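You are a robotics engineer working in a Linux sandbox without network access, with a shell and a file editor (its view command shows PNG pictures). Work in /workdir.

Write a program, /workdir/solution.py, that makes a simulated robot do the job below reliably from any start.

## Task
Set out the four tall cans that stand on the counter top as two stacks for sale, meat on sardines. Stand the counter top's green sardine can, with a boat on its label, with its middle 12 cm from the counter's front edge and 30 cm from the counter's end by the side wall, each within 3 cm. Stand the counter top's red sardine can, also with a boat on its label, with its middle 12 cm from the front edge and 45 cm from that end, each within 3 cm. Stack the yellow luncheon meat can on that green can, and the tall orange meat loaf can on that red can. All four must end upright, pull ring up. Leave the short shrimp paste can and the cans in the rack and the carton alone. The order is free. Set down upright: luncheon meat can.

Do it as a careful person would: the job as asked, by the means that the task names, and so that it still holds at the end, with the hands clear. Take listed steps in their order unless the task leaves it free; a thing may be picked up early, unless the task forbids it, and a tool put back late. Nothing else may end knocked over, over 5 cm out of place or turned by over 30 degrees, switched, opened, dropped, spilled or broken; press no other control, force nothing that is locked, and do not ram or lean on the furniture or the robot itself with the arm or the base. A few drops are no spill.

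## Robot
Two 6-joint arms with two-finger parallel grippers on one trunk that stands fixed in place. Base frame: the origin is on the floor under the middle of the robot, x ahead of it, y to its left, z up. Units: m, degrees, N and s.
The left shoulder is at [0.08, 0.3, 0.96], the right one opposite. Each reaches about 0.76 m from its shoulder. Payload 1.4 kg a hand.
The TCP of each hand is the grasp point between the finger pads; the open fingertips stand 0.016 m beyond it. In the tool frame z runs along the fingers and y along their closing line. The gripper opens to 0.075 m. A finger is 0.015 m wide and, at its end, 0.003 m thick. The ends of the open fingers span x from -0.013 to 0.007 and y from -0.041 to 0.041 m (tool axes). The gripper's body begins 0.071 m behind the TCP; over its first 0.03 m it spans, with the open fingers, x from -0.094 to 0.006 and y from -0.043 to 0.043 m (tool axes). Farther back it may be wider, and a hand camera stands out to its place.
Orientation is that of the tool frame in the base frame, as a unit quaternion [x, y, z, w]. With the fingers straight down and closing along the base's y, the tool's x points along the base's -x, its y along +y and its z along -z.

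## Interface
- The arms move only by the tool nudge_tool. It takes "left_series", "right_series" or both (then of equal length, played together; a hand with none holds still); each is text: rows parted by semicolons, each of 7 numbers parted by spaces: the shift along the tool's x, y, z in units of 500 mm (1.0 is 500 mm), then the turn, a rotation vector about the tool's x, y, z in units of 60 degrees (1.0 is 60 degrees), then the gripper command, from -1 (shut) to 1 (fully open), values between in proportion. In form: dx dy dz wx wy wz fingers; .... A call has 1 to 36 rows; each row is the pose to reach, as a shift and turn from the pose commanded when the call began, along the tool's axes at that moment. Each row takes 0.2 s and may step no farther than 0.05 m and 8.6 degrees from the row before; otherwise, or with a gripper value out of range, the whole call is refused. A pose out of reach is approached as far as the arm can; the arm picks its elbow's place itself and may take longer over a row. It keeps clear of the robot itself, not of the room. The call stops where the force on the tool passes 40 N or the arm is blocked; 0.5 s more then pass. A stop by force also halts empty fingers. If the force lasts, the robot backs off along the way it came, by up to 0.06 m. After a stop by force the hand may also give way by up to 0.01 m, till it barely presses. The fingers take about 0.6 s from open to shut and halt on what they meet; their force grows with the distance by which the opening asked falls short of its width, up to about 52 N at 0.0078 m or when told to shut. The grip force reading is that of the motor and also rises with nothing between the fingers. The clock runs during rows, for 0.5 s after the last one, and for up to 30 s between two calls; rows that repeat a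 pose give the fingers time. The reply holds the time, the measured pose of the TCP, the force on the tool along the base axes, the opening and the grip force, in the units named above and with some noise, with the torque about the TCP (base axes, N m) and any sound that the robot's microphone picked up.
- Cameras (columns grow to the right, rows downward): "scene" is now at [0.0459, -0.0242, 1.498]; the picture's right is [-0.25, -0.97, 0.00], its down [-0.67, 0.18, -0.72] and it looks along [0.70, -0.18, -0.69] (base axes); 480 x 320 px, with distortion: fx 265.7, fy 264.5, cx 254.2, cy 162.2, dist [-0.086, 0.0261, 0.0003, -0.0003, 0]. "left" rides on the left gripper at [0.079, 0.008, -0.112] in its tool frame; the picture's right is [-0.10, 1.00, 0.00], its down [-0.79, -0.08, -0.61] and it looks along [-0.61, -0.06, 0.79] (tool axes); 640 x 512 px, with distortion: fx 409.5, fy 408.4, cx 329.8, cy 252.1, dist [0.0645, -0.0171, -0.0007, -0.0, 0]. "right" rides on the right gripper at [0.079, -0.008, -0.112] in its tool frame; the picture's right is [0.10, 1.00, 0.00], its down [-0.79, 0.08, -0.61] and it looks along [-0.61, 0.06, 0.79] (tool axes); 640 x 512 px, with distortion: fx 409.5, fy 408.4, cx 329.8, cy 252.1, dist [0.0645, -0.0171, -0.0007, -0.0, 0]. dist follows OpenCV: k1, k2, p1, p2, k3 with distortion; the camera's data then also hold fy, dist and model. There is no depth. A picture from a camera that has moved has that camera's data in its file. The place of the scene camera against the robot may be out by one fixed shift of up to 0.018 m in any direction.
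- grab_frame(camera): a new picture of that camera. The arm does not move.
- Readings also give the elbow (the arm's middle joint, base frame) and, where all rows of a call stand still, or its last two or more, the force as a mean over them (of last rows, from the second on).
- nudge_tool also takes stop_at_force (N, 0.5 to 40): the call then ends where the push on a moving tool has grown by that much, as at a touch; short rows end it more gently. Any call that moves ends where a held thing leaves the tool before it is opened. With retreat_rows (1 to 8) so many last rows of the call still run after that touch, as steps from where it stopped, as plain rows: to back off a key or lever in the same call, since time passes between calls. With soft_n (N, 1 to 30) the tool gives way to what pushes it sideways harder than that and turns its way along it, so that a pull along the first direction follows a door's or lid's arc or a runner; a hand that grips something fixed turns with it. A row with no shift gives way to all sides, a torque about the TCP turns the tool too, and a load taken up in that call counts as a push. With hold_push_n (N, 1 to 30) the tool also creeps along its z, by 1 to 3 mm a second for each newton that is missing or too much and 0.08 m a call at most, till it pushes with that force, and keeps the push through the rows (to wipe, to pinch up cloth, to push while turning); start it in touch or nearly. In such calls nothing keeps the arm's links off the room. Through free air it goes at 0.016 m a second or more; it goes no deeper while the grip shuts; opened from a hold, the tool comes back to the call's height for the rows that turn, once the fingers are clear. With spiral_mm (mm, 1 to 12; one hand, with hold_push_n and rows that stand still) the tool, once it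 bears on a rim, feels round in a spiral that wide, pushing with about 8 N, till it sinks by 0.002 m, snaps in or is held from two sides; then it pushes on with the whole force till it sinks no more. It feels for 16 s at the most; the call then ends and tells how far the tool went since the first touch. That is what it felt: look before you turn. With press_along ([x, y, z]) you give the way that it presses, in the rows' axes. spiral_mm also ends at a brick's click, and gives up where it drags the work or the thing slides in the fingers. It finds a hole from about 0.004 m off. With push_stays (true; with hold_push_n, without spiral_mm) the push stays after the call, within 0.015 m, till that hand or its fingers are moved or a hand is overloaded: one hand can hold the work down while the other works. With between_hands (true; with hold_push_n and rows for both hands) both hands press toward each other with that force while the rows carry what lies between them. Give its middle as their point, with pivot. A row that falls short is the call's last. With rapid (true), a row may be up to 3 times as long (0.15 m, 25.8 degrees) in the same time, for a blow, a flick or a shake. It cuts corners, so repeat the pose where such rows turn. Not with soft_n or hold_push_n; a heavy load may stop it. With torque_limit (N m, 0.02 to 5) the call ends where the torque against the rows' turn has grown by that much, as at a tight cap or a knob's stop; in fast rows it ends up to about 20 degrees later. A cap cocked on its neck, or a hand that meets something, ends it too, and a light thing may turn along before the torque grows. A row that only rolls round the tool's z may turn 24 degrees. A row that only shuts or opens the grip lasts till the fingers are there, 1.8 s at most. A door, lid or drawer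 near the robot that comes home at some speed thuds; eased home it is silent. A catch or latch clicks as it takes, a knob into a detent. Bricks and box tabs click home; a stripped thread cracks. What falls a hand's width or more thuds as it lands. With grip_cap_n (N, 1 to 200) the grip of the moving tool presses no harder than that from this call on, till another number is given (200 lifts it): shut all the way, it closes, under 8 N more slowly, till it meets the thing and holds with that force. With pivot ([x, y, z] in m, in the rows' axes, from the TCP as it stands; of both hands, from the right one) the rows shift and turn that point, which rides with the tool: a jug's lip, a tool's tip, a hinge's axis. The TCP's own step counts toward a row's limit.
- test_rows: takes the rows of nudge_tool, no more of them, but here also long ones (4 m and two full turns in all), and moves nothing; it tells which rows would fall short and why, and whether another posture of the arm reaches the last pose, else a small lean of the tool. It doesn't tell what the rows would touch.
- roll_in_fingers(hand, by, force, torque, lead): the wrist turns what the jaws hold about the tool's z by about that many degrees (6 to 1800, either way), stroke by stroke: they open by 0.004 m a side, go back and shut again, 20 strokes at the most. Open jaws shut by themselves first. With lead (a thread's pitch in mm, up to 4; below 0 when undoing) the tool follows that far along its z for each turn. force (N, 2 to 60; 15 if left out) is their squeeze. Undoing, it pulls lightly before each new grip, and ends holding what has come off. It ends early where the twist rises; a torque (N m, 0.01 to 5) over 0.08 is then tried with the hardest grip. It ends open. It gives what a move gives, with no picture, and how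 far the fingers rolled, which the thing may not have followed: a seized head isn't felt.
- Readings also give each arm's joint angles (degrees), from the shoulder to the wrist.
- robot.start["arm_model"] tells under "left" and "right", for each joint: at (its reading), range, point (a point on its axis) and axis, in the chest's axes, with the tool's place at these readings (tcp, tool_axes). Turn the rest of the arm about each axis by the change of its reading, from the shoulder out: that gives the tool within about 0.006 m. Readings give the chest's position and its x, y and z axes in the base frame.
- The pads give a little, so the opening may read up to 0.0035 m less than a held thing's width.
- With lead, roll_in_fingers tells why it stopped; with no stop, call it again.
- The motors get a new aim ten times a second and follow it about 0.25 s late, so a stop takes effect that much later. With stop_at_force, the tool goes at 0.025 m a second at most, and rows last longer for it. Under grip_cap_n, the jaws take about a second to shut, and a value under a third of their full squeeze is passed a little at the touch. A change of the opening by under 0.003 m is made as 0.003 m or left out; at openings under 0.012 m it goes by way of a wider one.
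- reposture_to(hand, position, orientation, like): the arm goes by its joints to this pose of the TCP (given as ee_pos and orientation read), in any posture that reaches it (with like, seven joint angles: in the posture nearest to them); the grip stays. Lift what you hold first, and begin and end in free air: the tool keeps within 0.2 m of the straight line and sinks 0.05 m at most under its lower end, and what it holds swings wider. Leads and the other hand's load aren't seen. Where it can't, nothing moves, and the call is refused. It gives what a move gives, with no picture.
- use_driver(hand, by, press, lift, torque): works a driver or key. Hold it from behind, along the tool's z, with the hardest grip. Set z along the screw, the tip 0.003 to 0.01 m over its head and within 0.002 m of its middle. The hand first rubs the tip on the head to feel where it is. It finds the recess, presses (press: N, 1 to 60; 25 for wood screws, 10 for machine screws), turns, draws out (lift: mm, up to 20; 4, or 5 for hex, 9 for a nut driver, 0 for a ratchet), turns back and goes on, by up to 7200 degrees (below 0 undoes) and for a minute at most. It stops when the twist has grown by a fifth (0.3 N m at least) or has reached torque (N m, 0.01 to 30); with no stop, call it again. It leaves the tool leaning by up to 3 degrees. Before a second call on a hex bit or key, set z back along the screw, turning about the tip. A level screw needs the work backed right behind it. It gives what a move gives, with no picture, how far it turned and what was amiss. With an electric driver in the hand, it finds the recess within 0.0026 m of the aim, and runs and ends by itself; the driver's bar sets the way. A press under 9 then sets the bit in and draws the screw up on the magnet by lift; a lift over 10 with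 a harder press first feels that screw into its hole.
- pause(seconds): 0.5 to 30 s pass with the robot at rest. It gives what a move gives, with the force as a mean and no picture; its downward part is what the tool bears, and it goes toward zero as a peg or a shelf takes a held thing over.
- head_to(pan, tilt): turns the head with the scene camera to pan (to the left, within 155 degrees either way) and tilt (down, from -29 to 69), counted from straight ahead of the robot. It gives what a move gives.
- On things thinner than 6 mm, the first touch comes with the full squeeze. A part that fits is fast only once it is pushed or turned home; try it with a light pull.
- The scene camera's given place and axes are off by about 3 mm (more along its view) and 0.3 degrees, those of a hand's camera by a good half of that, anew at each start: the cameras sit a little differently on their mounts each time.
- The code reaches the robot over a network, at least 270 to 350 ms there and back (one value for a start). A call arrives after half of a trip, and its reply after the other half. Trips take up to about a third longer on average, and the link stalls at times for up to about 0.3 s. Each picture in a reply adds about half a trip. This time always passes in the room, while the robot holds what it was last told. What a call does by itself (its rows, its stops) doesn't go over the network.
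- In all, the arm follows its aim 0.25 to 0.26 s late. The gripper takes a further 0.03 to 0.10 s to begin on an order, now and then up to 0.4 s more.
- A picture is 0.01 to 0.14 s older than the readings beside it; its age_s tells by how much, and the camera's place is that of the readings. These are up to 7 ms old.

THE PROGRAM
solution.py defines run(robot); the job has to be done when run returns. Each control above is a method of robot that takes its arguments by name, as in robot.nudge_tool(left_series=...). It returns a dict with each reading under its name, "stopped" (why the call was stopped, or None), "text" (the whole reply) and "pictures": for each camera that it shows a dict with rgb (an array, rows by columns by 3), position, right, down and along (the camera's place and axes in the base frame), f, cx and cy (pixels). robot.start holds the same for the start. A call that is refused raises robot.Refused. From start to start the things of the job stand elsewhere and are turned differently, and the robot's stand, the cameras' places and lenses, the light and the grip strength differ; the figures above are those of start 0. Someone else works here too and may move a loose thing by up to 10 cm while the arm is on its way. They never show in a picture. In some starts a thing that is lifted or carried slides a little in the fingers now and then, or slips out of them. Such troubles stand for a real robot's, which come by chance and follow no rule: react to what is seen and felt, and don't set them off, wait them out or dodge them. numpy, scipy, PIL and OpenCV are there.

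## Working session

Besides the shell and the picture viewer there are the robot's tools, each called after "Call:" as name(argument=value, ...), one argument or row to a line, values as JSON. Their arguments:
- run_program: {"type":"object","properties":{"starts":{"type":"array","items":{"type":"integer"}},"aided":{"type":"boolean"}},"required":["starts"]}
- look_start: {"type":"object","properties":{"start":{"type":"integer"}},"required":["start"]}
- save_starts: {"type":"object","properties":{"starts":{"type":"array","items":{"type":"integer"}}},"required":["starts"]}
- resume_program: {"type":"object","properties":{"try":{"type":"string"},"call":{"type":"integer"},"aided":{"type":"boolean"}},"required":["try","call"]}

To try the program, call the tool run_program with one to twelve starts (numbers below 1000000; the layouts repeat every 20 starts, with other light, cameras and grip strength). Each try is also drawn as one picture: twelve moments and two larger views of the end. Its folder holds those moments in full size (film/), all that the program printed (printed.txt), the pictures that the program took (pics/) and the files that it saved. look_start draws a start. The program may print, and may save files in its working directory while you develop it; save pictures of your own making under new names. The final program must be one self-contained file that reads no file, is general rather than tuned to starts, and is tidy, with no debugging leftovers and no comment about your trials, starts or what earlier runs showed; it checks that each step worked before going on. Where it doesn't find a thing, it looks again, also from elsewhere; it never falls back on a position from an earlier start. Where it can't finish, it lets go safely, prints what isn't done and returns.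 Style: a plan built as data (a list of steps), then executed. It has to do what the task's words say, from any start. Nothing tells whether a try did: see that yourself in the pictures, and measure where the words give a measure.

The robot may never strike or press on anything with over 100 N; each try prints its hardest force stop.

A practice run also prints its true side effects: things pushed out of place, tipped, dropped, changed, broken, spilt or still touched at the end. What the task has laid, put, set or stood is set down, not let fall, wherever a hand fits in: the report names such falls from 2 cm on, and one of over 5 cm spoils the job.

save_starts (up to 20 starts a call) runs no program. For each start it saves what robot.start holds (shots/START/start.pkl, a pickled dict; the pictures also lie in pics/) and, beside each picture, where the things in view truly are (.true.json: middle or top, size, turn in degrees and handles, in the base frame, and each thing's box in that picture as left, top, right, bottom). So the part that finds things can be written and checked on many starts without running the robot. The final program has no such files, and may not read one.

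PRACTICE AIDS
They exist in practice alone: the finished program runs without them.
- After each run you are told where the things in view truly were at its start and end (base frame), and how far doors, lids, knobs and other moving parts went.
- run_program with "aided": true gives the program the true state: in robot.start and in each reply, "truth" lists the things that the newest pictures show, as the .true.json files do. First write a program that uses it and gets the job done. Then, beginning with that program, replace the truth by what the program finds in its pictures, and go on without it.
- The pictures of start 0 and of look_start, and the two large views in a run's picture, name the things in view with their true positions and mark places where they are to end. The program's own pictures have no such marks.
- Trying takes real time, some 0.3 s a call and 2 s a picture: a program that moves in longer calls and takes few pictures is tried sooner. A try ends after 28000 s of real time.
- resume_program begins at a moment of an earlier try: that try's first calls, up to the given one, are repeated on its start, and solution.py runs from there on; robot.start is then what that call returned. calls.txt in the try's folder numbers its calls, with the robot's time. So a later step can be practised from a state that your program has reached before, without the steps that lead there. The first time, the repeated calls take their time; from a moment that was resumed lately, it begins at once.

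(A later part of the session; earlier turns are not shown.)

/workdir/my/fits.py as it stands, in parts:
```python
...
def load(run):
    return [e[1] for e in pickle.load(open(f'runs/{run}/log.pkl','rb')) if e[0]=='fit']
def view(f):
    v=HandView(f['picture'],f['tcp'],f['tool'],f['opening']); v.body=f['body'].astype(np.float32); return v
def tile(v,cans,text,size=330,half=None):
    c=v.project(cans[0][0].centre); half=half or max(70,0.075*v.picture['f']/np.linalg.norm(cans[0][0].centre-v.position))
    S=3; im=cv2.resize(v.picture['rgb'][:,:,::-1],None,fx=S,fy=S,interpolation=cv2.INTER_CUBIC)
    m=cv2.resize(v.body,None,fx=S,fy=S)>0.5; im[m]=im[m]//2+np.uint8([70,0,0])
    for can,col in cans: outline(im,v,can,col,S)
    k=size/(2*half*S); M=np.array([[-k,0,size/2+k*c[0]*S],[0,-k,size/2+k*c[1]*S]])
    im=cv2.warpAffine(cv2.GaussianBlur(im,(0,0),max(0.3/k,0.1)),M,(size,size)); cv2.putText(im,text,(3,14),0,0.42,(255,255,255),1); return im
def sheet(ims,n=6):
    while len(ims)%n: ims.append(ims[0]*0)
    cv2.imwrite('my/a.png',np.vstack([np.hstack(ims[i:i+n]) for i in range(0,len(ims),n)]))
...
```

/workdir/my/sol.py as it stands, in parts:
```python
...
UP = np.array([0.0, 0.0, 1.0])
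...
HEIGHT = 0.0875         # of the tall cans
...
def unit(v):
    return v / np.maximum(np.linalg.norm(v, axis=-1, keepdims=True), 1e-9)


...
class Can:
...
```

Call:
run_program(
  starts=[0,1,4,6],
  aided=true,
)

```text
start 0: the program ran to its end; ended at 977 s after 513 calls; force stops 0; side effects: none; picture: runs/007_start0/film.png
truly, at the start (base frame, m): boat-label sardine can middle [0.601, -0.169, 0.964], turned 29.0 degrees; counter top top [0.67, 0.25, 0.92], turned -90.0 degrees; boat-label sardine can middle [0.623, 0.152, 0.964], turned -160.0 degrees; luncheon meat can middle [0.64, -0.057, 0.964], turned 127.0 degrees; meat loaf can middle [0.614, 0.074, 0.964], turned -172.0 degrees; card drawer middle [0.548, 0.532, 0.848], slid to 0.0 (shut 0.0, open 0.28); cloth drawer middle [0.548, -0.041, 0.848], slid to 0.0 (shut 0.0, open 0.28); price card middle [0.73, -0.25, 0.92], turned -82.0 degrees; sardine carton front flap middle [0.693, 0.5, 0.983], turned to 248.0 degrees (shut 0.0, open 252.0); inner cupboard right door middle [0.388, 0.393, 0.455], turned to 0.0 degrees (shut 0.0, open 100.0)
truly, at the end (base frame, m): boat-label sardine can middle [0.509, -0.068, 0.964], turned 29.0 degrees; counter top top [0.67, 0.25, 0.92], turned -90.0 degrees; boat-label sardine can middle [0.509, 0.075, 0.964], turned -138.0 degrees; luncheon meat can middle [0.514, -0.065, 1.051], turned 106.0 degrees; meat loaf can middle [0.521, 0.201, 0.964], turned -159.0 degrees; card drawer middle [0.548, 0.532, 0.848], slid to 0.0 (shut 0.0, open 0.28)
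truly, parts that move: card drawer slides from 0 (shut) to 280 (open) mm: 0 at the start, 0 to 0 on the way, 0 at the end; cloth drawer slides from 0 (shut) to 280 (open) mm: 0 at the start, 0 to 0 on the way, 0 at the end; sardine carton front flap turns from 0 (shut) to 252 (open) degrees: 248 at the start, 248 to 248 on the way, 248 at the end; inner cupboard right door turns from 0 (shut) to 100 (open) degrees: 0 at the start, 0 to 0 on the way, 0 at the end; sardine carton right flap turns from 0 (shut) to 194 (open) degrees: 186 at the start, 186 to 186 on the way, 186 at the end
93s    TRUE moved green [509.0, -68.0, 964.0] -> [507.0, 73.0, 979.0] 1
93s    TRUE moved green [507.0, 73.0, 979.0] -> [509.0, -68.0, 964.0] 0
93s    TRUE moved green [509.0, -68.0, 964.0] -> [507.0, 73.0, 979.0] 1
96s    TRUE moved green [507.0, 73.0, 979.0] -> [509.0, -68.0, 964.0] 0
96s    TRUE moved green [509.0, -68.0, 964.0] -> [506.0, 75.0, 968.0] 1
97s    TRUE moved green [506.0, 75.0, 968.0] -> [509.0, -68.0, 964.0] 0
97s    TRUE moved green [509.0, -68.0, 964.0] -> [506.0, 75.0, 967.0] 1
98s    TRUE moved green [506.0, 75.0, 967.0] -> [509.0, -68.0, 964.0] 0
98s    TRUE moved green [509.0, -68.0, 964.0] -> [507.0, 75.0, 965.0] 0
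100s    TRUE moved green [507.0, 75.0, 965.0] -> [509.0, -68.0, 964.0] 0
Could not stack the meat loaf can on the red sardine can this time: the meat loaf can is not seen over the red sardine can
Could not stack the meat loaf can on the red sardine can this time: the meat loaf can is not seen over the red sardine can
Could not stack the meat loaf can on the red sardine can this time: the meat loaf can is not seen over the red sardine can
Could not stack the meat loaf can on the red sardine can this time: the meat loaf can is not seen in the fingers
Could not stack the meat loaf can on the red sardine can this time: the meat loaf can is not seen in the fingers
Could not stack the meat loaf can on the red sardine can this time: the meat loaf can is not seen in the fingers
Could not stack the meat loaf can on the red sardine can this time: the meat loaf can is not seen in the fingers
Could not stack the meat loaf can on the red sardine can this time: the meat loaf can is not seen in the fingers
Could not stack the meat loaf can on the red sardine can this time: the meat loaf can is not seen over the red sardine can
Could not stack the meat loaf can on the red sardine can this time: the meat loaf can is not seen over the red sardine can
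Could not stack the meat loaf can on the red sardine can this time: the meat loaf can is not seen over the red sardine can
Could not stack the meat loaf can on the red sardine can this time: the meat loaf can is not seen in the fingers
Could not stack the meat loaf can on the red sardine can this time: the meat loaf can is not seen over the red sardine can
Not done: stack the meat loaf can on the red sardine can
END t 977 green [1.0, 0.0] red [1.0, -7.0] y-g [5.0, 3.0, 87.0] o-r [12.0, 126.0, 0.0] [0, 0, 0, 0]

start 1: the program ran to its end; ended at 923 s after 510 calls; force stops 0; side effects: none; picture: runs/007_start1/film.png
truly, at the start (base frame, m): boat-label sardine can middle [0.52, -0.086, 0.964], turned -17.0 degrees; counter top top [0.62, 0.3, 0.92], turned -90.0 degrees; boat-label sardine can middle [0.528, 0.203, 0.964], turned 141.0 degrees; luncheon meat can middle [0.58, 0.0, 0.964], turned -90.0 degrees; meat loaf can middle [0.56, 0.111, 0.964], turned -92.0 degrees; card drawer middle [0.498, 0.582, 0.848], slid to 0.0 (shut 0.0, open 0.28); price card middle [0.68, -0.2, 0.92], turned -82.0 degrees; sardine carton front flap middle [0.643, 0.55, 0.983], turned to 248.0 degrees (shut 0.0, open 252.0); cloth drawer middle [0.498, 0.009, 0.848], slid to 0.0 (shut 0.0, open 0.28)
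truly, at the end (base frame, m): boat-label sardine can middle [0.462, -0.017, 0.964], turned -16.0 degrees; counter top top [0.62, 0.3, 0.92], turned -90.0 degrees; boat-label sardine can middle [0.463, 0.133, 0.964], turned 141.0 degrees; luncheon meat can middle [0.465, -0.015, 1.051], turned -142.0 degrees; meat loaf can middle [0.489, 0.256, 0.964], turned -90.0 degrees; card drawer middle [0.498, 0.582, 0.848], slid to 0.0 (shut 0.0, open 0.28); sardine carton front flap middle [0.643, 0.55, 0.983], turned to 248.0 degrees (shut 0.0, open 252.0); price card middle [0.68, -0.2, 0.92], turned -82.0 degrees
truly, parts that move: card drawer slides from 0 (shut) to 280 (open) mm: 0 at the start, 0 to 0 on the way, 0 at the end; sardine carton front flap turns from 0 (shut) to 252 (open) degrees: 248 at the start, 248 to 248 on the way, 248 at the end; cloth drawer slides from 0 (shut) to 280 (open) mm: 0 at the start, 0 to 0 on the way, 0 at the end; sardine carton right flap turns from 0 (shut) to 194 (open) degrees: 186 at the start, 186 to 186 on the way, 186 at the end
20s    TRUE moved green [520.0, -86.0, 964.0] -> [477.0, -28.0, 964.0] 0
Could not stand the green sardine can 12 cm from the front edge and 30 cm from the end this time: the right hand's camera does not see the green sardine can
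Could not stack the meat loaf can on the red sardine can this time: the meat loaf can is not seen over the red sardine can
Could not stack the meat loaf can on the red sardine can this time: the meat loaf can is not seen over the red sardine can
Could not stack the meat loaf can on the red sardine can this time: the meat loaf can is not seen over the red sardine can
Could not stack the meat loaf can on the red sardine can this time: the meat loaf can is not seen over the red sardine can
Could not stack the meat loaf can on the red sardine can this time: the meat loaf can is not seen over the red sardine can
Could not stack the meat loaf can on the red sardine can this time: the meat loaf can is not seen over the red sardine can
Could not stack the meat loaf can on the red sardine can this time: the meat loaf can is not seen over the red sardine can
Could not stack the meat loaf can on the red sardine can this time: the meat loaf can is not seen over the red sardine can
Could not stack the meat loaf can on the red sardine can this time: the meat loaf can is not seen over the red sardine can
Could not stack the meat loaf can on the red sardine can this time: the meat loaf can is not seen over the red sardine can
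Not done: stack the meat loaf can on the red sardine can
END t 922 green [4.0, 1.0] red [5.0, 1.0] y-g [3.0, 2.0, 87.0] o-r [26.0, 123.0, 0.0] [0, 0, 0, 0]

start 4: the program ran to its end; ended at 61 s after 34 calls; force stops 0; side effects: teal top c7 is still touched; picture: runs/007_start4/film.png
truly, at the start (base frame, m): boat-label sardine can middle [0.563, -0.162, 0.964], turned -148.0 degrees; counter top top [0.62, 0.25, 0.92], turned -90.0 degrees; boat-label sardine can middle [0.557, 0.152, 0.964], turned 77.0 degrees; luncheon meat can middle [0.58, -0.035, 0.964], turned 31.0 degrees; meat loaf can middle [0.592, 0.073, 0.964], turned 167.0 degrees; card drawer middle [0.498, 0.532, 0.848], slid to 0.0 (shut 0.0, open 0.28); sardine carton front flap middle [0.643, 0.5, 0.983], turned to 248.0 degrees (shut 0.0, open 252.0); cloth drawer middle [0.498, -0.041, 0.848], slid to 0.0 (shut 0.0, open 0.28)
truly, at the end (base frame, m): boat-label sardine can middle [0.514, -0.181, 0.967], turned -136.0 degrees; counter top top [0.62, 0.25, 0.92], turned -90.0 degrees; boat-label sardine can middle [0.557, 0.152, 0.964], turned 77.0 degrees; luncheon meat can middle [0.58, -0.035, 0.964], turned 31.0 degrees; meat loaf can middle [0.592, 0.073, 0.964], turned 167.0 degrees; price card middle [0.68, -0.25, 0.92], turned -82.0 degrees; cloth drawer middle [0.498, -0.041, 0.848], slid to 0.0 (shut 0.0, open 0.28); price card middle [0.79, -0.24, 0.92], turned -96.0 degrees; shrimp paste can middle [0.74, 0.01, 0.947], turned -90.0 degrees; crossed-out price card middle [0.87, -0.12, 0.92], turned -94.0 degrees; crossed-out price card middle [0.87, -0.24, 0.92], turned -85.0 degrees; card drawer middle [0.498, 0.532, 0.848], slid to 0.0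 (shut 0.0, open 0.28); sardine carton front flap middle [0.643, 0.5, 0.983], turned to 248.0 degrees (shut 0.0, open 252.0)
truly, parts that move: card drawer slides from 0 (shut) to 280 (open) mm: 0 at the start, 0 to 0 on the way, 0 at the end; sardine carton front flap turns from 0 (shut) to 252 (open) degrees: 248 at the start, 248 to 248 on the way, 248 at the end; cloth drawer slides from 0 (shut) to 280 (open) mm: 0 at the start, 0 to 0 on the way, 0 at the end
19s    TRUE moved green [563.0, -162.0, 964.0] -> [566.0, -227.0, 964.0] 0
Could not stand the green sardine can 12 cm from the front edge and 30 cm from the end this time: the right hand's camera does not see the green sardine can
Could not stand the green sardine can 12 cm from the front edge and 30 cm from the end this time: the green sardine can is not seen in the fingers
Giving up: the right hand stopped: stopped in row 3 (right hand): the arm was blocked; the commanded pose is now the measured one
Not done: stand the green sardine can 12 cm from the front edge and 30 cm from the end
Not done: stand the red sardine can 12 cm from the front edge and 45 cm from the end
Not done: stack the luncheon meat can on the green sardine can
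Not done: stack the meat loaf can on the red sardine can
END t 61 green [56.0, -113.0] red [99.0, 70.0] y-g [66.0, 146.0, -3.0] o-r [35.0, -79.0, 0.0] [7, 0, 0, 0]

start 6: the program ran to its end; ended at 1047 s after 548 calls; force stops 0; side effects: none; picture: runs/007_start6/film.png
truly, at the start (base frame, m): boat-label sardine can middle [0.603, -0.104, 0.964], turned -149.0 degrees; counter top top [0.67, 0.3, 0.92], turned -90.0 degrees; boat-label sardine can middle [0.59, 0.22, 0.964], turned -90.0 degrees; luncheon meat can middle [0.645, -0.008, 0.964], turned -82.0 degrees; meat loaf can middle [0.644, 0.132, 0.964], turned 118.0 degrees; card drawer middle [0.548, 0.582, 0.848], slid to 0.0 (shut 0.0, open 0.28); cloth drawer middle [0.548, 0.009, 0.848], slid to 0.0 (shut 0.0, open 0.28); price card middle [0.73, -0.2, 0.92], turned -82.0 degrees; spray bottle middle [0.57, 0.14, 0.61], turned -90.0 degrees
truly, at the end (base frame, m): boat-label sardine can middle [0.507, -0.018, 0.964], turned -149.0 degrees; counter top top [0.67, 0.3, 0.92], turned -90.0 degrees; boat-label sardine can middle [0.51, 0.121, 0.964], turned -91.0 degrees; luncheon meat can middle [0.557, -0.138, 0.964], turned -87.0 degrees; meat loaf can middle [0.644, 0.132, 0.964], turned 118.0 degrees
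truly, parts that move: card drawer slides from 0 (shut) to 280 (open) mm: 0 at the start, 0 to 0 on the way, 0 at the end; cloth drawer slides from 0 (shut) to 280 (open) mm: 0 at the start, 0 to 0 on the way, 0 at the end; sardine carton front flap turns from 0 (shut) to 252 (open) degrees: 248 at the start, 248 to 248 on the way, 248 at the end; sardine carton right flap turns from 0 (shut) to 194 (open) degrees: 186 at the start, 186 to 186 on the way, 186 at the end
Could not stack the luncheon meat can on the green sardine can this time: the luncheon meat can is not seen over the green sardine can
Could not stack the luncheon meat can on the green sardine can this time: the luncheon meat can is not seen over the green sardine can
Could not stack the luncheon meat can on the green sardine can this time: the luncheon meat can is not seen over the green sardine can
Could not stack the luncheon meat can on the green sardine can this time: the luncheon meat can is not seen over the green sardine can
Could not stack the luncheon meat can on the green sardine can this time: the luncheon meat can is not seen over the green sardine can
Could not stack the luncheon meat can on the green sardine can this time: the luncheon meat can is not seen over the green sardine can
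Could not stack the luncheon meat can on the green sardine can this time: the luncheon meat can is not seen over the green sardine can
Could not stack the luncheon meat can on the green sardine can this time: the luncheon meat can is not seen over the green sardine can
Could not stack the luncheon meat can on the green sardine can this time: the luncheon meat can is not seen over the green sardine can
Could not stack the luncheon meat can on the green sardine can this time: the luncheon meat can is not seen over the green sardine can
Could not stack the luncheon meat can on the green sardine can this time: the luncheon meat can is not seen over the green sardine can
Could not stack the luncheon meat can on the green sardine can this time: the luncheon meat can is not seen over the green sardine can
Could not stack the luncheon meat can on the green sardine can this time: the luncheon meat can is not seen over the green sardine can
Could not stack the luncheon meat can on the green sardine can this time: the luncheon meat can is not seen over the green sardine can
Not done: stack the luncheon meat can on the green sardine can
Not done: stack the meat loaf can on the red sardine can
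END t 1046 green [-1.0, 0.0] red [2.0, -11.0] y-g [50.0, -120.0, 0.0] o-r [134.0, 11.0, 0.0] [0, 0, 0, 0]
```

```bash
cd /workdir; cut -c1-200 runs/007_start4/trace.txt | tail -28; cat > my/bad.py <<'EOF'
import sys; sys.path.insert(0,'my')
from fits import *
ims=[]
for run in sys.argv[2:]:
    F=load(run); B=[(i,f) for i,f in enumerate(F) if not f['ok']]
    print(run,len(F),[i for i,f in B])
    for i,f in B[:int(sys.argv[1])]:
        ims.append(tile(view(f),[(Can(*f['expected']),(0,255,255)),(Can(*f['found']),(255,0,255))],'%s %d %s %.2f %.2f'%(run[9:],i,f['name'],*f['q'])))
sheet(ims)
EOF
python my/bad.py 6 007_start0 007_start1 007_start4 007_start6
```

```text
16s right move [141.5, 105.1, -71.4] err [-0.5, 2.3, -1.4] [0.2, 0.2, 0.3] shift [0.0, 0.0, 0.0] op 0.0749
  fit green OK d [6.7, 3.0, -8.8] tilt [0.1, 1.7] q 0.81 0.42 vs true [3.7, 0.7, -9.0] 0
19s    TRUE moved green [563.0, -162.0, 964.0] -> [566.0, -227.0, 964.0] 0
19s right move [45.3, 24.6, -30.4] err [-0.3, -0.9, -0.7] [0.1, 0.3, -0.1] shift [-5.9, -4.4, 8.8] op 0.0749
  fit green NONE d [-0.9, 2.2, -4.2] tilt [-0.2, 1.8] q -0.00 0.07 vs true [-7.0, 64.8, -4.5] 0
23s right move [-177.4, -127.3, 92.5] err [0.3, -2.1, 1.4] [-0.1, -0.6, 0.0] shift [-5.9, -4.4, 8.8] op 0.0749
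GLANCE {'green': ([228.7, 140.9], np.float64(0.964), True), 'red': ([218.3, 522.6], np.float64(0.964), True), 'yellow': ([241.1, 334.9], np.float64(0.964), True), 'orange': ([254.5, 443.4], np.float64
TAKE green right az 30.0 pitch 55
27s right move [142.2, 42.3, -70.3] err [-2.4, 2.5, -4.7] [0.4, 0.8, 0.0] shift [-5.9, -4.4, 8.8] op 0.0749
  fit green OK d [-0.8, 2.3, -1.1] tilt [1.0, 0.7] q 0.85 0.42 vs true [-3.1, -0.6, -1.3] 0
31s right move [40.6, 22.4, -19.3] err [2.9, -0.7, 2.1] [-0.1, -0.4, -0.1] shift [-5.1, -6.8, 9.9] op 0.0749
  fit green OK d [0.6, -0.8, 1.6] tilt [1.1, 1.0] q 0.86 0.42 vs true [-1.7, -3.7, 1.4] 0
34s right move [28.7, 18.1, -18.8] err [-0.2, 0.6, -0.6] [-0.2, -0.2, 0.1] shift [-5.6, -6.2, 8.3] op 0.0749
  fit green OK d [0.5, -0.5, 1.3] tilt [0.7, 0.2] q 0.87 0.41 vs true [-1.8, -3.4, 1.0] 0
36s right move [24.1, 12.3, -11.9] err [0.9, -0.2, 0.1] [-0.2, -0.0, 0.1] shift [-6.1, -5.7, 7.0] op 0.0749
  fit green OK d [1.3, 0.1, 0.6] tilt [2.2, 1.2] q 0.85 0.43 vs true [-1.0, -2.8, 0.3] 0
39s right move [31.6, 18.3, -17.9] err [-1.4, -0.9, 1.0] [0.2, 0.1, 0.0] shift [-7.4, -5.7, 6.4] op 0.0749
FINGERS -1 green [566.0, -227.0, 964.0] 0 -> [566.0, -227.0, 964.0] 0 op 0.0523
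  fit green OK d [0.1, -0.1, 1.4] tilt [1.2, 0.7] q 0.86 0.41 vs true [-2.3, -2.9, 1.2] 0
45s right move [0.0, 0.0, 24.0] err [0.0, -0.3, -3.8] [-0.1, 0.1, 0.1] shift [-7.5, -5.7, 5.0] op 0.0523
  fit green OK d [0.2, -0.3, -0.2] tilt [1.2, 0.7] q 0.87 0.44 vs true [-2.2, -3.5, 0.8] 0
50s right move [-110.5, 158.6, 4.0] err [4.7, 2.4, 13.8] [1.2, -2.2, 0.2] shift [-7.5, -5.7, 5.0] op 0.0515
  fit green NONE d [-4.9, -2.1, -30.5] tilt [-3.4, -1.6] q 0.63 0.21 vs true [-7.3, -1.8, 3.9] 8
54s right move [46.4, -121.9, -13.8] err [2.0, 5.6, 12.0] [1.3, -1.9, 1.0] shift [-7.5, -5.7, 5.0] op 0.0515
56s right move [-2.0, -5.6, -27.0] err [8.2, 6.0, 25.5] [2.0, -4.7, 0.8] shift [-7.5, -5.7, 5.0] op 0.0515
57s right move [-8.2, -6.0, -25.5] err [7.9, 5.7, 24.6] [1.8, -4.4, 0.7] shift [-7.5, -5.7, 5.0] op 0.0515
59s right move [-7.9, -5.7, -24.6] err [8.8, 5.6, 23.2] [2.0, -4.4, 0.5] shift [-7.5, -5.7, 5.0] op 0.0515
61s right move [-8.8, -5.6, -23.2] err [9.6, 10.0, 26.6] [3.4, -4.9, 1.0] shift [-7.5, -5.7, 5.0] op 0.0515
007_start0 158 [39, 51, 63, 71, 79, 87, 93, 101, 113, 125, 137, 145, 157]
007_start1 171 [1, 62, 74, 86, 98, 110, 122, 134, 146, 158, 170]
007_start4 9 [1, 8]
007_start6 182 [25, 37, 49, 61, 73, 85, 97, 109, 121, 133, 145, 157, 169, 181]
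```

View /workdir/my/a.png

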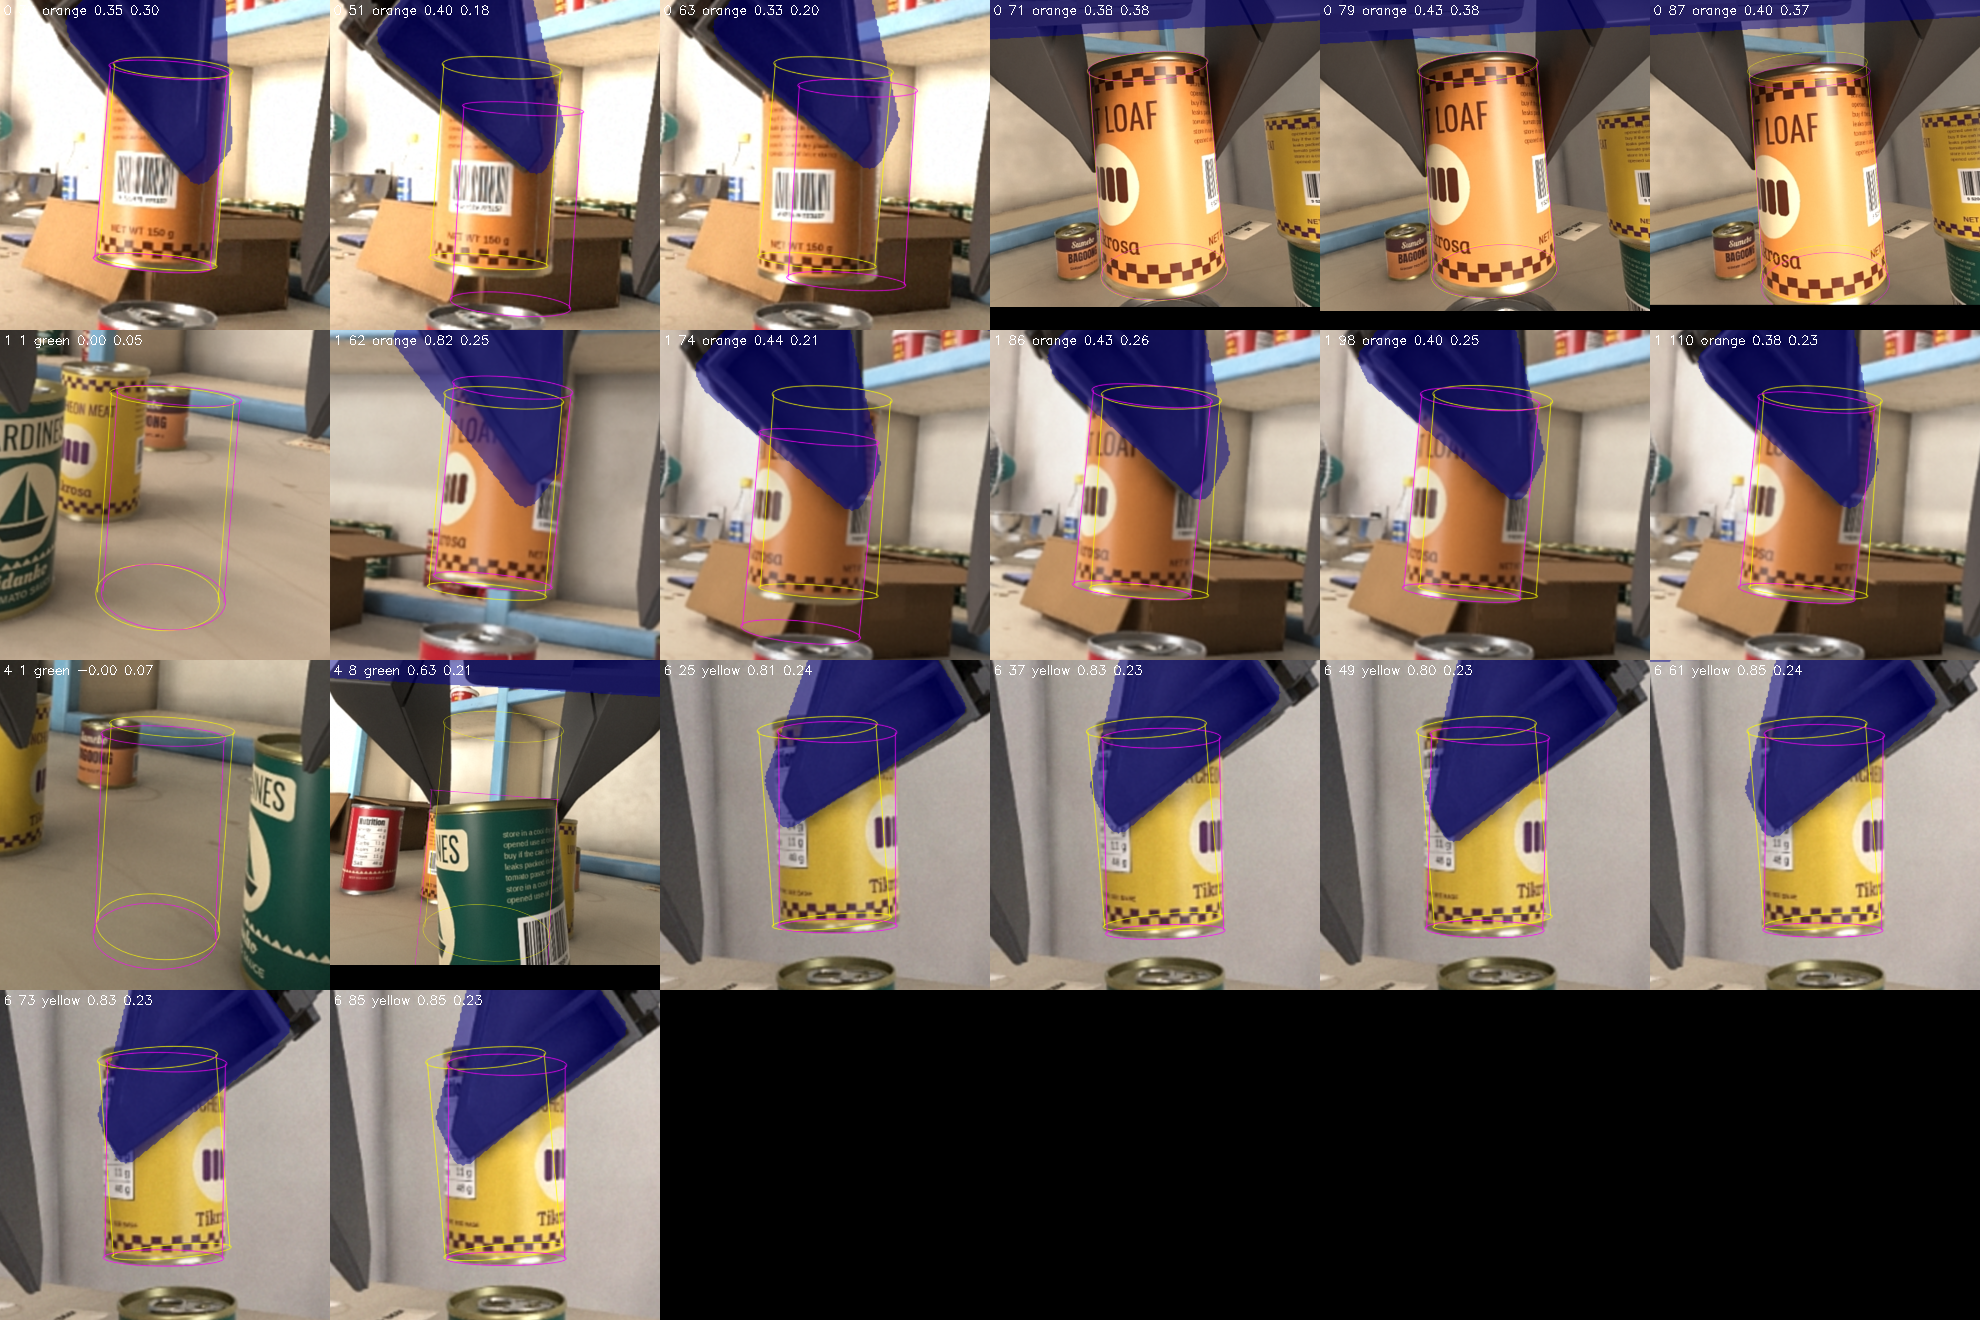

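```bash
cd /workdir && cat > my/watchset.py <<'EOF'
import sys; sys.path.insert(0,'my')
from fits import *
np.set_printoptions(precision=1,suppress=True,linewidth=180)
def watch_cases(runs):
    for run in runs:
        F=load(run)
        for i,(a,b) in enumerate(zip(F,F[1:])):
            if a['picture'] is b['picture'] or (a['t']==b['t'] and a['name']!=b['name'] and np.array_equal(a['picture']['position'],b['picture']['position'])):
                yield run,i+1,a,b
if __name__=='__main__':
  for run,i,a,b in watch_cases(sys.argv[1:]):
    rel=b['true'][b['name']]-b['true'][a['name']]
    base=Can(*a['found']); c=Can(*b['found']); e=Can(*b['expected']); s=unit((c.centre-b['picture']['position'])*[1,1,0]); side=np.cross(UP,s); M=np.array([s,side,UP])
    T=base.centre+rel
    print(run[9:],i,b['name'],'az %3.0f'%np.degrees(np.arctan2(s[1],s[0])),'true off',(rel-[0,0,HEIGHT])*1000,b['tilt'][b['name']],'expected err',M@(e.centre-T)*1000,'fit err',M@(c.centre-T)*1000,'q %.2f %.2f'%b['q'],b['ok'])
EOF
python my/watchset.py 007_start0 007_start1 007_start6
```

```text
0 23 yellow az -20 true off [-4.   3.  23.5] 1 expected err [ 4.4 -0.8  0.8] fit err [ 6.7  2.2 -1.3] q 0.88 0.30 True
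0 25 yellow az -61 true off [-4.   3.  23.5] 1 expected err [4.  2.  1.1] fit err [ 4.7 -1.5 -1.2] q 0.86 0.33 True
0 27 yellow az -61 true off [ 0.   1.  24.5] 1 expected err [ 1.8 -0.4 -1.5] fit err [ 2.4 -0.9 -2. ] q 0.82 0.32 True
0 37 orange az  16 true off [-4.  -3.  23.5] 1 expected err [3.3 2.2 0.4] fit err [-1.4 -1.7  0.2] q 0.86 0.37 True
0 39 orange az  56 true off [-4.  -3.  23.5] 1 expected err [4.3 0.5 0.4] fit err [ 4.9  2.5 -0.6] q 0.35 0.30 False
0 49 orange az  21 true off [ 2.  -3.  22.5] 1 expected err [-2.   3.7  3.2] fit err [-3.1  0.7  0.1] q 0.66 0.30 True
0 51 orange az  54 true off [ 2.  -3.  21.5] 1 expected err [0.6 4.8 3.7] fit err [ -1.6  -6.2 -14.3] q 0.40 0.18 False
0 61 orange az  22 true off [-1.  -2.  17.5] 1 expected err [0.3 1.4 7.5] fit err [-2.1  0.6  0.3] q 0.63 0.33 True
0 63 orange az  54 true off [-1.  -2.  17.5] 1 expected err [1.1 1.6 7.7] fit err [  3.  -11.1  -0.4] q 0.33 0.20 False
0 111 orange az  16 true off [-2.  -3.  20.5] 1 expected err [1.7 2.1 3.4] fit err [-2.1  0.4  0.4] q 0.81 0.44 True
0 113 orange az  57 true off [-2.  -3.  20.5] 1 expected err [2.6 1.5 3.3] fit err [ 3.   4.5 -0.1] q 0.44 0.36 False
0 123 orange az  26 true off [ 3.  -4.  22.5] 1 expected err [-1.7  2.4  4.5] fit err [-1.6  0.4  0.8] q 0.48 0.33 True
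0 125 orange az  56 true off [ 3.  -5.  23.5] 1 expected err [0.4 4.  3.8] fit err [ 3.5  3.7 -0.8] q 0.31 0.31 False
0 135 orange az  21 true off [-1.  -4.  19.5] 1 expected err [0.5 3.6 3.1] fit err [-3.7  0.8  1.4] q 0.45 0.33 True
0 137 orange az  57 true off [-1.  -4.  19.5] 1 expected err [2.2 3.4 2.8] fit err [1.6 4.3 1.1] q 0.30 0.31 False
0 155 orange az  21 true off [-2.  -3.  22.5] 1 expected err [0.3 2.9 2.6] fit err [-2.9  0.7  1.4] q 0.65 0.29 True
0 157 orange az  54 true off [-2.  -3.  23.5] 1 expected err [1.9 2.7 1.9] fit err [  1.7  -9.5 -17.2] q 0.43 0.19 False
1 25 yellow az -27 true off [ 2.   3.  23.5] 1 expected err [ 1.5 -4.8  0.5] fit err [-0.8  1.5 -0.9] q 0.91 0.28 True
1 27 yellow az -65 true off [ 1.   2.  23.5] 1 expected err [ 4.2 -3.6  0.2] fit err [ 3.  -5.5 -1.4] q 0.82 0.32 True
1 29 yellow az -66 true off [ 2.  -3.  24.5] 1 expected err [-2.8 -2.7 -1.4] fit err [-3.6 -6.5  0.4] q 0.82 0.30 True
1 46 yellow az -25 true off [-1.   3.  22.5] 1 expected err [ 0.9 -1.9  1.6] fit err [-0.2  2.  -0.2] q 0.90 0.29 True
1 48 yellow az -66 true off [-1.   3.  22.5] 1 expected err [ 2.2 -2.8  1.4] fit err [-0.7 -6.8 -0.5] q 0.82 0.29 True
1 50 yellow az -66 true off [ 0.   0.  23.5] 1 expected err [-2.6 -3.4  0.3] fit err [-1.4 -7.  -0.1] q 0.83 0.31 True
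1 60 orange az  57 true off [ 1.  -5.  22.5] 3 expected err [ 2.4  2.4 -2.6] fit err [0.  0.8 0.2] q 0.54 0.29 True
1 62 orange az  20 true off [ 0.  -5.  22.5] 3 expected err [ 1.4  2.8 -2.6] fit err [ 1.3 -0.1  2.1] q 0.82 0.25 False
1 72 orange az  27 true off [-3.   5.  21.5] 2 expected err [ 0.5 -5.9  3.5] fit err [ 3.8  0.5 -0.6] q 0.67 0.32 True
1 74 orange az  57 true off [-3.   5.  21.5] 2 expected err [-4.  -5.1  3.7] fit err [ -6.1   0.4 -14.8] q 0.44 0.21 False
1 84 orange az  18 true off [-5.   6.  22.5] 2 expected err [ 1.9 -6.8  1.3] fit err [2.  0.4 1.8] q 0.92 0.29 True
1 86 orange az  58 true off [-5.   6.  23.5] 2 expected err [-4.2 -6.4  0.7] fit err [-5.9 -0.4  0.8] q 0.43 0.26 False
1 96 orange az  22 true off [-3.   5.  22.5] 2 expected err [ 0.9 -5.6  2.4] fit err [1.1 1.5 1.1] q 0.89 0.30 True
1 98 orange az  58 true off [-4.   5.  22.5] 2 expected err [-2.7 -5.6  2.3] fit err [-3.1  0.8  0.9] q 0.40 0.25 False
1 108 orange az  22 true off [-1.   3.  22.5] 4 expected err [ 0.7 -2.7  1.5] fit err [2.6 0.9 1.4] q 0.87 0.30 True
1 110 orange az  57 true off [-1.   3.  22.5] 4 expected err [-1.9 -2.3  1.8] fit err [1.9 1.3 0.1] q 0.38 0.23 False
1 120 orange az  22 true off [ 1.   2.  23.5] 1 expected err [ 0.4 -1.4  0.8] fit err [3.7 0.7 1.3] q 0.88 0.28 True
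1 122 orange az  56 true off [ 1.   2.  24.5] 1 expected err [-0.9 -1.  -0.2] fit err [ 2.5  1.  -1.2] q 0.33 0.27 False
1 132 orange az  16 true off [ 0.   1.  22.5] 4 expected err [1.4 0.2 1.2] fit err [2.7 1.  1.3] q 0.91 0.29 True
1 134 orange az  57 true off [ 0.   1.  23.5] 4 expected err [ 0.7 -0.8  0.3] fit err [ 2.2  1.8 -0.3] q 0.41 0.26 False
1 144 orange az  22 true off [ 1.   2.  23.5] 2 expected err [-0.6 -1.6  1.3] fit err [2.2 1.2 1.4] q 0.89 0.28 True
1 146 orange az  57 true off [ 1.   2.  23.5] 2 expected err [-2.1 -0.4  1.2] fit err [ 1.   1.7 -0.7] q 0.36 0.25 False
1 156 orange az  22 true off [-1.   3.  22.5] 4 expected err [ 2.2 -3.1  1.6] fit err [4.1 0.3 1.3] q 0.88 0.30 True
1 158 orange az  57 true off [ 0.   3.  22.5] 4 expected err [-1.5 -3.   1.9] fit err [0.4 1.1 0.5] q 0.42 0.24 False
1 168 orange az  22 true off [-2.   0.  24.5] 2 expected err [ 1.8 -1.3  0.9] fit err [5.5 1.4 0.7] q 0.85 0.29 True
1 170 orange az  57 true off [-2.   0.  24.5] 2 expected err [-0.4 -1.7  0.7] fit err [  0.6   2.5 -19.2] q 0.46 0.22 False
6 23 yellow az -27 true off [-3.   1.  21.5] 0 expected err [1.9 1.4 1.2] fit err [ 0.8  1.  -1. ] q 0.88 0.30 True
6 25 yellow az -62 true off [-3.   1.  21.5] 0 expected err [0.2 0.2 1.2] fit err [ 0.7 -5.3 -1.2] q 0.81 0.24 False
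6 35 yellow az -26 true off [-2.   5.  20.5] 1 expected err [ 3.  -4.4  2.4] fit err [ 1.6 -1.2 -0.2] q 0.83 0.28 True
6 37 yellow az -61 true off [-2.   5.  20.5] 1 expected err [ 4.  -4.1  2.3] fit err [ 4.5 -7.6 -2.7] q 0.83 0.23 False
6 47 yellow az -26 true off [ 1.   6.  20.5] 0 expected err [ 1.5 -5.8  1.8] fit err [-0.1 -0.3 -1. ] q 0.85 0.30 True
6 49 yellow az -61 true off [ 1.   6.  20.5] 0 expected err [ 4.  -6.4  1.8] fit err [ 5.6 -7.4 -1.9] q 0.80 0.23 False
6 59 yellow az -26 true off [-3.   6.  21.5] 1 expected err [ 4.8 -5.7  2. ] fit err [ 3.  -1.4  4.3] q 0.79 0.30 True
6 61 yellow az -61 true off [-3.   5.  22.5] 1 expected err [ 5.6 -3.3  1.3] fit err [ 4.  -7.  -2.6] q 0.85 0.24 False
6 71 yellow az -26 true off [ 2.   6.  20.5] 0 expected err [-0.5 -6.1  2. ] fit err [ 0.2 -0.9  1. ] q 0.83 0.30 True
6 73 yellow az -60 true off [ 2.   6.  21.5] 0 expected err [ 2.4 -7.   1.1] fit err [ 0.4 -7.  -1.4] q 0.83 0.23 False
6 83 yellow az -26 true off [-2.   4.  20.5] 0 expected err [ 2.6 -2.4  1.9] fit err [ 1.  -0.8  4.4] q 0.80 0.31 True
6 85 yellow az -62 true off [-2.   4.  20.5] 0 expected err [ 2.8 -2.7  1.6] fit err [ 2.9 -7.9 -1.9] q 0.85 0.23 False
6 95 yellow az -26 true off [ 1.   5.  22.5] 1 expected err [ 1.3 -3.7  2.1] fit err [-0.3 -0.2 -0.9] q 0.86 0.28 True
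6 97 yellow az -61 true off [ 1.   5.  23.5] 1 expected err [ 2.4 -4.2  1.3] fit err [ 4.3 -6.8 -2.2] q 0.84 0.23 False
6 107 yellow az -25 true off [ 4.   4.  21.5] 0 expected err [-3.1 -5.3  1.8] fit err [-4.2 -1.1  1.3] q 0.87 0.31 True
6 109 yellow az -60 true off [ 4.   4.  21.5] 0 expected err [-0.  -7.9  1.9] fit err [ 1.3 -7.5 -1.1] q 0.76 0.22 False
6 119 yellow az -26 true off [-2.   5.  21.5] 0 expected err [ 1.2 -4.2  2.3] fit err [-0.4 -1.  -0.3] q 0.86 0.28 True
6 121 yellow az -61 true off [-2.   5.  21.5] 0 expected err [ 2.3 -4.5  2.3] fit err [ 4.9 -7.6 -2.4] q 0.82 0.23 False
6 131 yellow az -26 true off [ 3.   5.  23.5] 1 expected err [-1.4 -5.2  2.2] fit err [-2.4 -0.1 -0.5] q 0.88 0.31 True
6 133 yellow az -60 true off [ 3.   5.  23.5] 1 expected err [ 1.1 -7.   2. ] fit err [ 0.9 -7.2 -1. ] q 0.80 0.24 False
6 143 yellow az -26 true off [-1.   3.  22.5] 0 expected err [ 0.6 -2.8  1.4] fit err [ 1.5 -0.8  4.1] q 0.79 0.31 True
6 145 yellow az -62 true off [-2.   3.  23.5] 1 expected err [ 1.6 -3.2  1.3] fit err [ 1.4 -7.4 -1.8] q 0.86 0.23 False
6 155 yellow az -26 true off [-2.   6.  22.5] 1 expected err [ 3.8 -4.7  1.5] fit err [ 0.4 -0.9  4.5] q 0.80 0.30 True
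6 157 yellow az -61 true off [-2.   6.  22.5] 1 expected err [ 5.4 -3.7  1.4] fit err [ 7.3 -7.8 -2.7] q 0.86 0.23 False
6 167 yellow az -25 true off [ 2.   6.  21.5] 0 expected err [-0.8 -6.4  2.7] fit err [-1.2 -0.7 -0.7] q 0.82 0.31 True
6 169 yellow az -61 true off [ 2.   6.  21.5] 0 expected err [ 2.4 -7.8  2.8] fit err [ 2.5 -7.6 -0.8] q 0.81 0.24 False
6 179 yellow az -26 true off [-2.   4.  23.5] 0 expected err [ 1.5 -2.8  0.4] fit err [ 0.8 -1.6  3.9] q 0.80 0.30 True
6 181 yellow az -62 true off [-3.   4.  22.5] 0 expected err [ 2.7 -2.5  0.9] fit err [ 2.  -7.8 -2. ] q 0.86 0.23 False
```

```bash
cd /workdir; ls; wc -l src/*.py my/*.py; cat my/build.sh; cat src/a_head.py
```

```text
my
pics
runs
shots
solution.py
src
start0
   113 src/a_head.py
   322 src/b_vision.py
   215 src/c_arm.py
   415 src/d_job.py
     9 my/bad.py
    33 my/cols.py
    87 my/dbg.py
    77 my/exp2.py
    86 my/exp3.py
    33 my/explib.py
    23 my/fits.py
    45 my/kin.py
    24 my/lag.py
    11 my/maps.py
    13 my/refit.py
    12 my/sheet.py
  1065 my/sol.py
    26 my/t_end.py
    37 my/t_hand.py
    20 my/t_lane.py
    36 my/t_lanes.py
    22 my/t_plan.py
    17 my/t_reach.py
    23 my/t_scene.py
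    24 my/tri.py
    12 my/vis.py
    15 my/watchset.py
    15 my/zoom.py
  2830 total
cd /workdir; cat src/[a-z]_*.py > my/sol.py
if [ "$1" = dbg ]; then cat my/sol.py my/dbg.py > solution.py; fi
if [ "$1" = final ]; then cp my/sol.py solution.py; fi
"""Set out four tall cans on the counter top as two stacks, meat on sardines.

The scene camera finds the counter's corner and the cans.  A hand takes each can
with its fingers slanting down, steered by its own camera; the other hand's
camera watches from the side while a can is stacked.  The counter is surveyed
after every move, and the first step of PLAN that does not hold is done next.
"""
from dataclasses import dataclass

import cv2
import numpy as np
from scipy.spatial.distance import cdist
from scipy.spatial.transform import Rotation

UP = np.array([0.0, 0.0, 1.0])
COUNTER_Z = 0.92
EDGE_TRIM = 0.014       # the blue trim stands out this far before the beige top
RADIUS = 0.027          # of every can, at its rims
LABEL_RADIUS = 0.0263
LABEL_END = 0.040
RIM_RADIUS = 0.0265
RIM_END = 0.0437
HEIGHT = 0.0875         # of the tall cans
SHORT_HEIGHT = 0.054    # of the shrimp paste can
WEIGHT = 1.9
OPENING = 0.075

NAMES = {"green": "green sardine can", "red": "red sardine can",
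         "yellow": "luncheon meat can", "orange": "meat loaf can"}
# Hue and its spread in degrees, least saturation.
HUES = {"red": (-3, 15, 0.45), "yellow": (44, 11, 0.48), "orange": (24, 9, 0.50), "blue": (205, 35, 0.15)}

# Corners of a finger in the tool frame, y counted outward from its pad.
FINGER = np.array([[0.006, 0, 0.016], [0.006, 0.003, 0.016], [-0.010, 0, 0.012], [-0.010, 0.003, 0.012],
                   [0.006, 0.023, -0.039], [0.006, 0.025, -0.06], [0.006, 0, -0.06],
                   [-0.05, 0, -0.04], [-0.05, 0, -0.06], [-0.05, 0.025, -0.06]])
# Balls (x, y, z, radius) that cover a finger, counted likewise, and the rest of the hand.
FINGER_BALLS = np.array([[-0.002, -0.002, 0.009, 0.008], [-0.005, 0.001, -0.012, 0.012], [-0.006, 0.012, -0.036, 0.013],
                         [-0.006, 0.013, -0.054, 0.013], [-0.04, 0.010, -0.05, 0.016], [-0.07, 0.008, -0.06, 0.02]])
BODY_BALLS = np.array([[-0.012, -0.026, -0.08, 0.021], [-0.012, 0.026, -0.08, 0.021], [-0.07, -0.026, -0.08, 0.026],
                       [-0.07, 0.026, -0.08, 0.026], [-0.044, 0, -0.12, 0.04], [-0.044, 0, -0.16, 0.04],
                       [0.012, 0, -0.12, 0.015], [0.045, 0, -0.12, 0.017], [0.087, 0, -0.122, 0.026]])


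def unit(v):
    return v / np.maximum(np.linalg.norm(v, axis=-1, keepdims=True), 1e-9)


def heading(degrees):
    """Level unit vector(s) at that angle from the base's x."""
    a = np.radians(degrees)
    return np.stack([np.cos(a), np.sin(a), np.zeros_like(a)], axis=-1)


def ramp(x, low, high):
    return np.clip((x - low) / (high - low), 0.0, 1.0)


def lattice(*ranges):
    """All combinations of the ranges' values, one to a row."""
    return np.stack(np.meshgrid(*ranges, indexing="ij"), axis=-1).reshape(-1, len(ranges))


@dataclass
class Can:
    centre: np.ndarray
    axis: np.ndarray
    height: float = HEIGHT

    @property
    def upright(self):
        return abs(self.axis[2]) > 0.9

    @property
    def top(self):
        return self.centre + self.axis * self.height / 2

    @property
    def foot(self):
        return self.centre - self.axis * self.height / 2

    def distance(self, points):
        """Distance of the points from the can's surface, below 0 inside it."""
        offset = points - self.centre
        along = offset @ self.axis
        radial = np.linalg.norm(offset - along[..., None] * self.axis, axis=-1) - RADIUS
        axial = np.abs(along) - self.height / 2
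        return (np.hypot(np.maximum(radial, 0), np.maximum(axial, 0))
                + np.minimum(np.maximum(radial, axial), 0))


def standing(xy, level=0, height=HEIGHT):
    return Can(np.array([xy[0], xy[1], COUNTER_Z + level * HEIGHT + height / 2]), UP, height)


@dataclass
class Counter:
    """The counter top, measured from its front corner by the side wall."""
    corner: np.ndarray
    inward: np.ndarray
    lengthwise: np.ndarray

    def point(self, from_front, from_end):
        return (self.corner + np.multiply.outer(from_front, self.inward)
                + np.multiply.outer(from_end, self.lengthwise))

    def measure(self, points):
        return (points - self.corner) @ self.inward, (points - self.corner) @ self.lengthwise

    def distance(self, points):
        before, above = -self.measure(points)[0], points[..., 2] - COUNTER_Z
        return np.where(before > 0, np.hypot(before, np.maximum(above, 0)), above)
```

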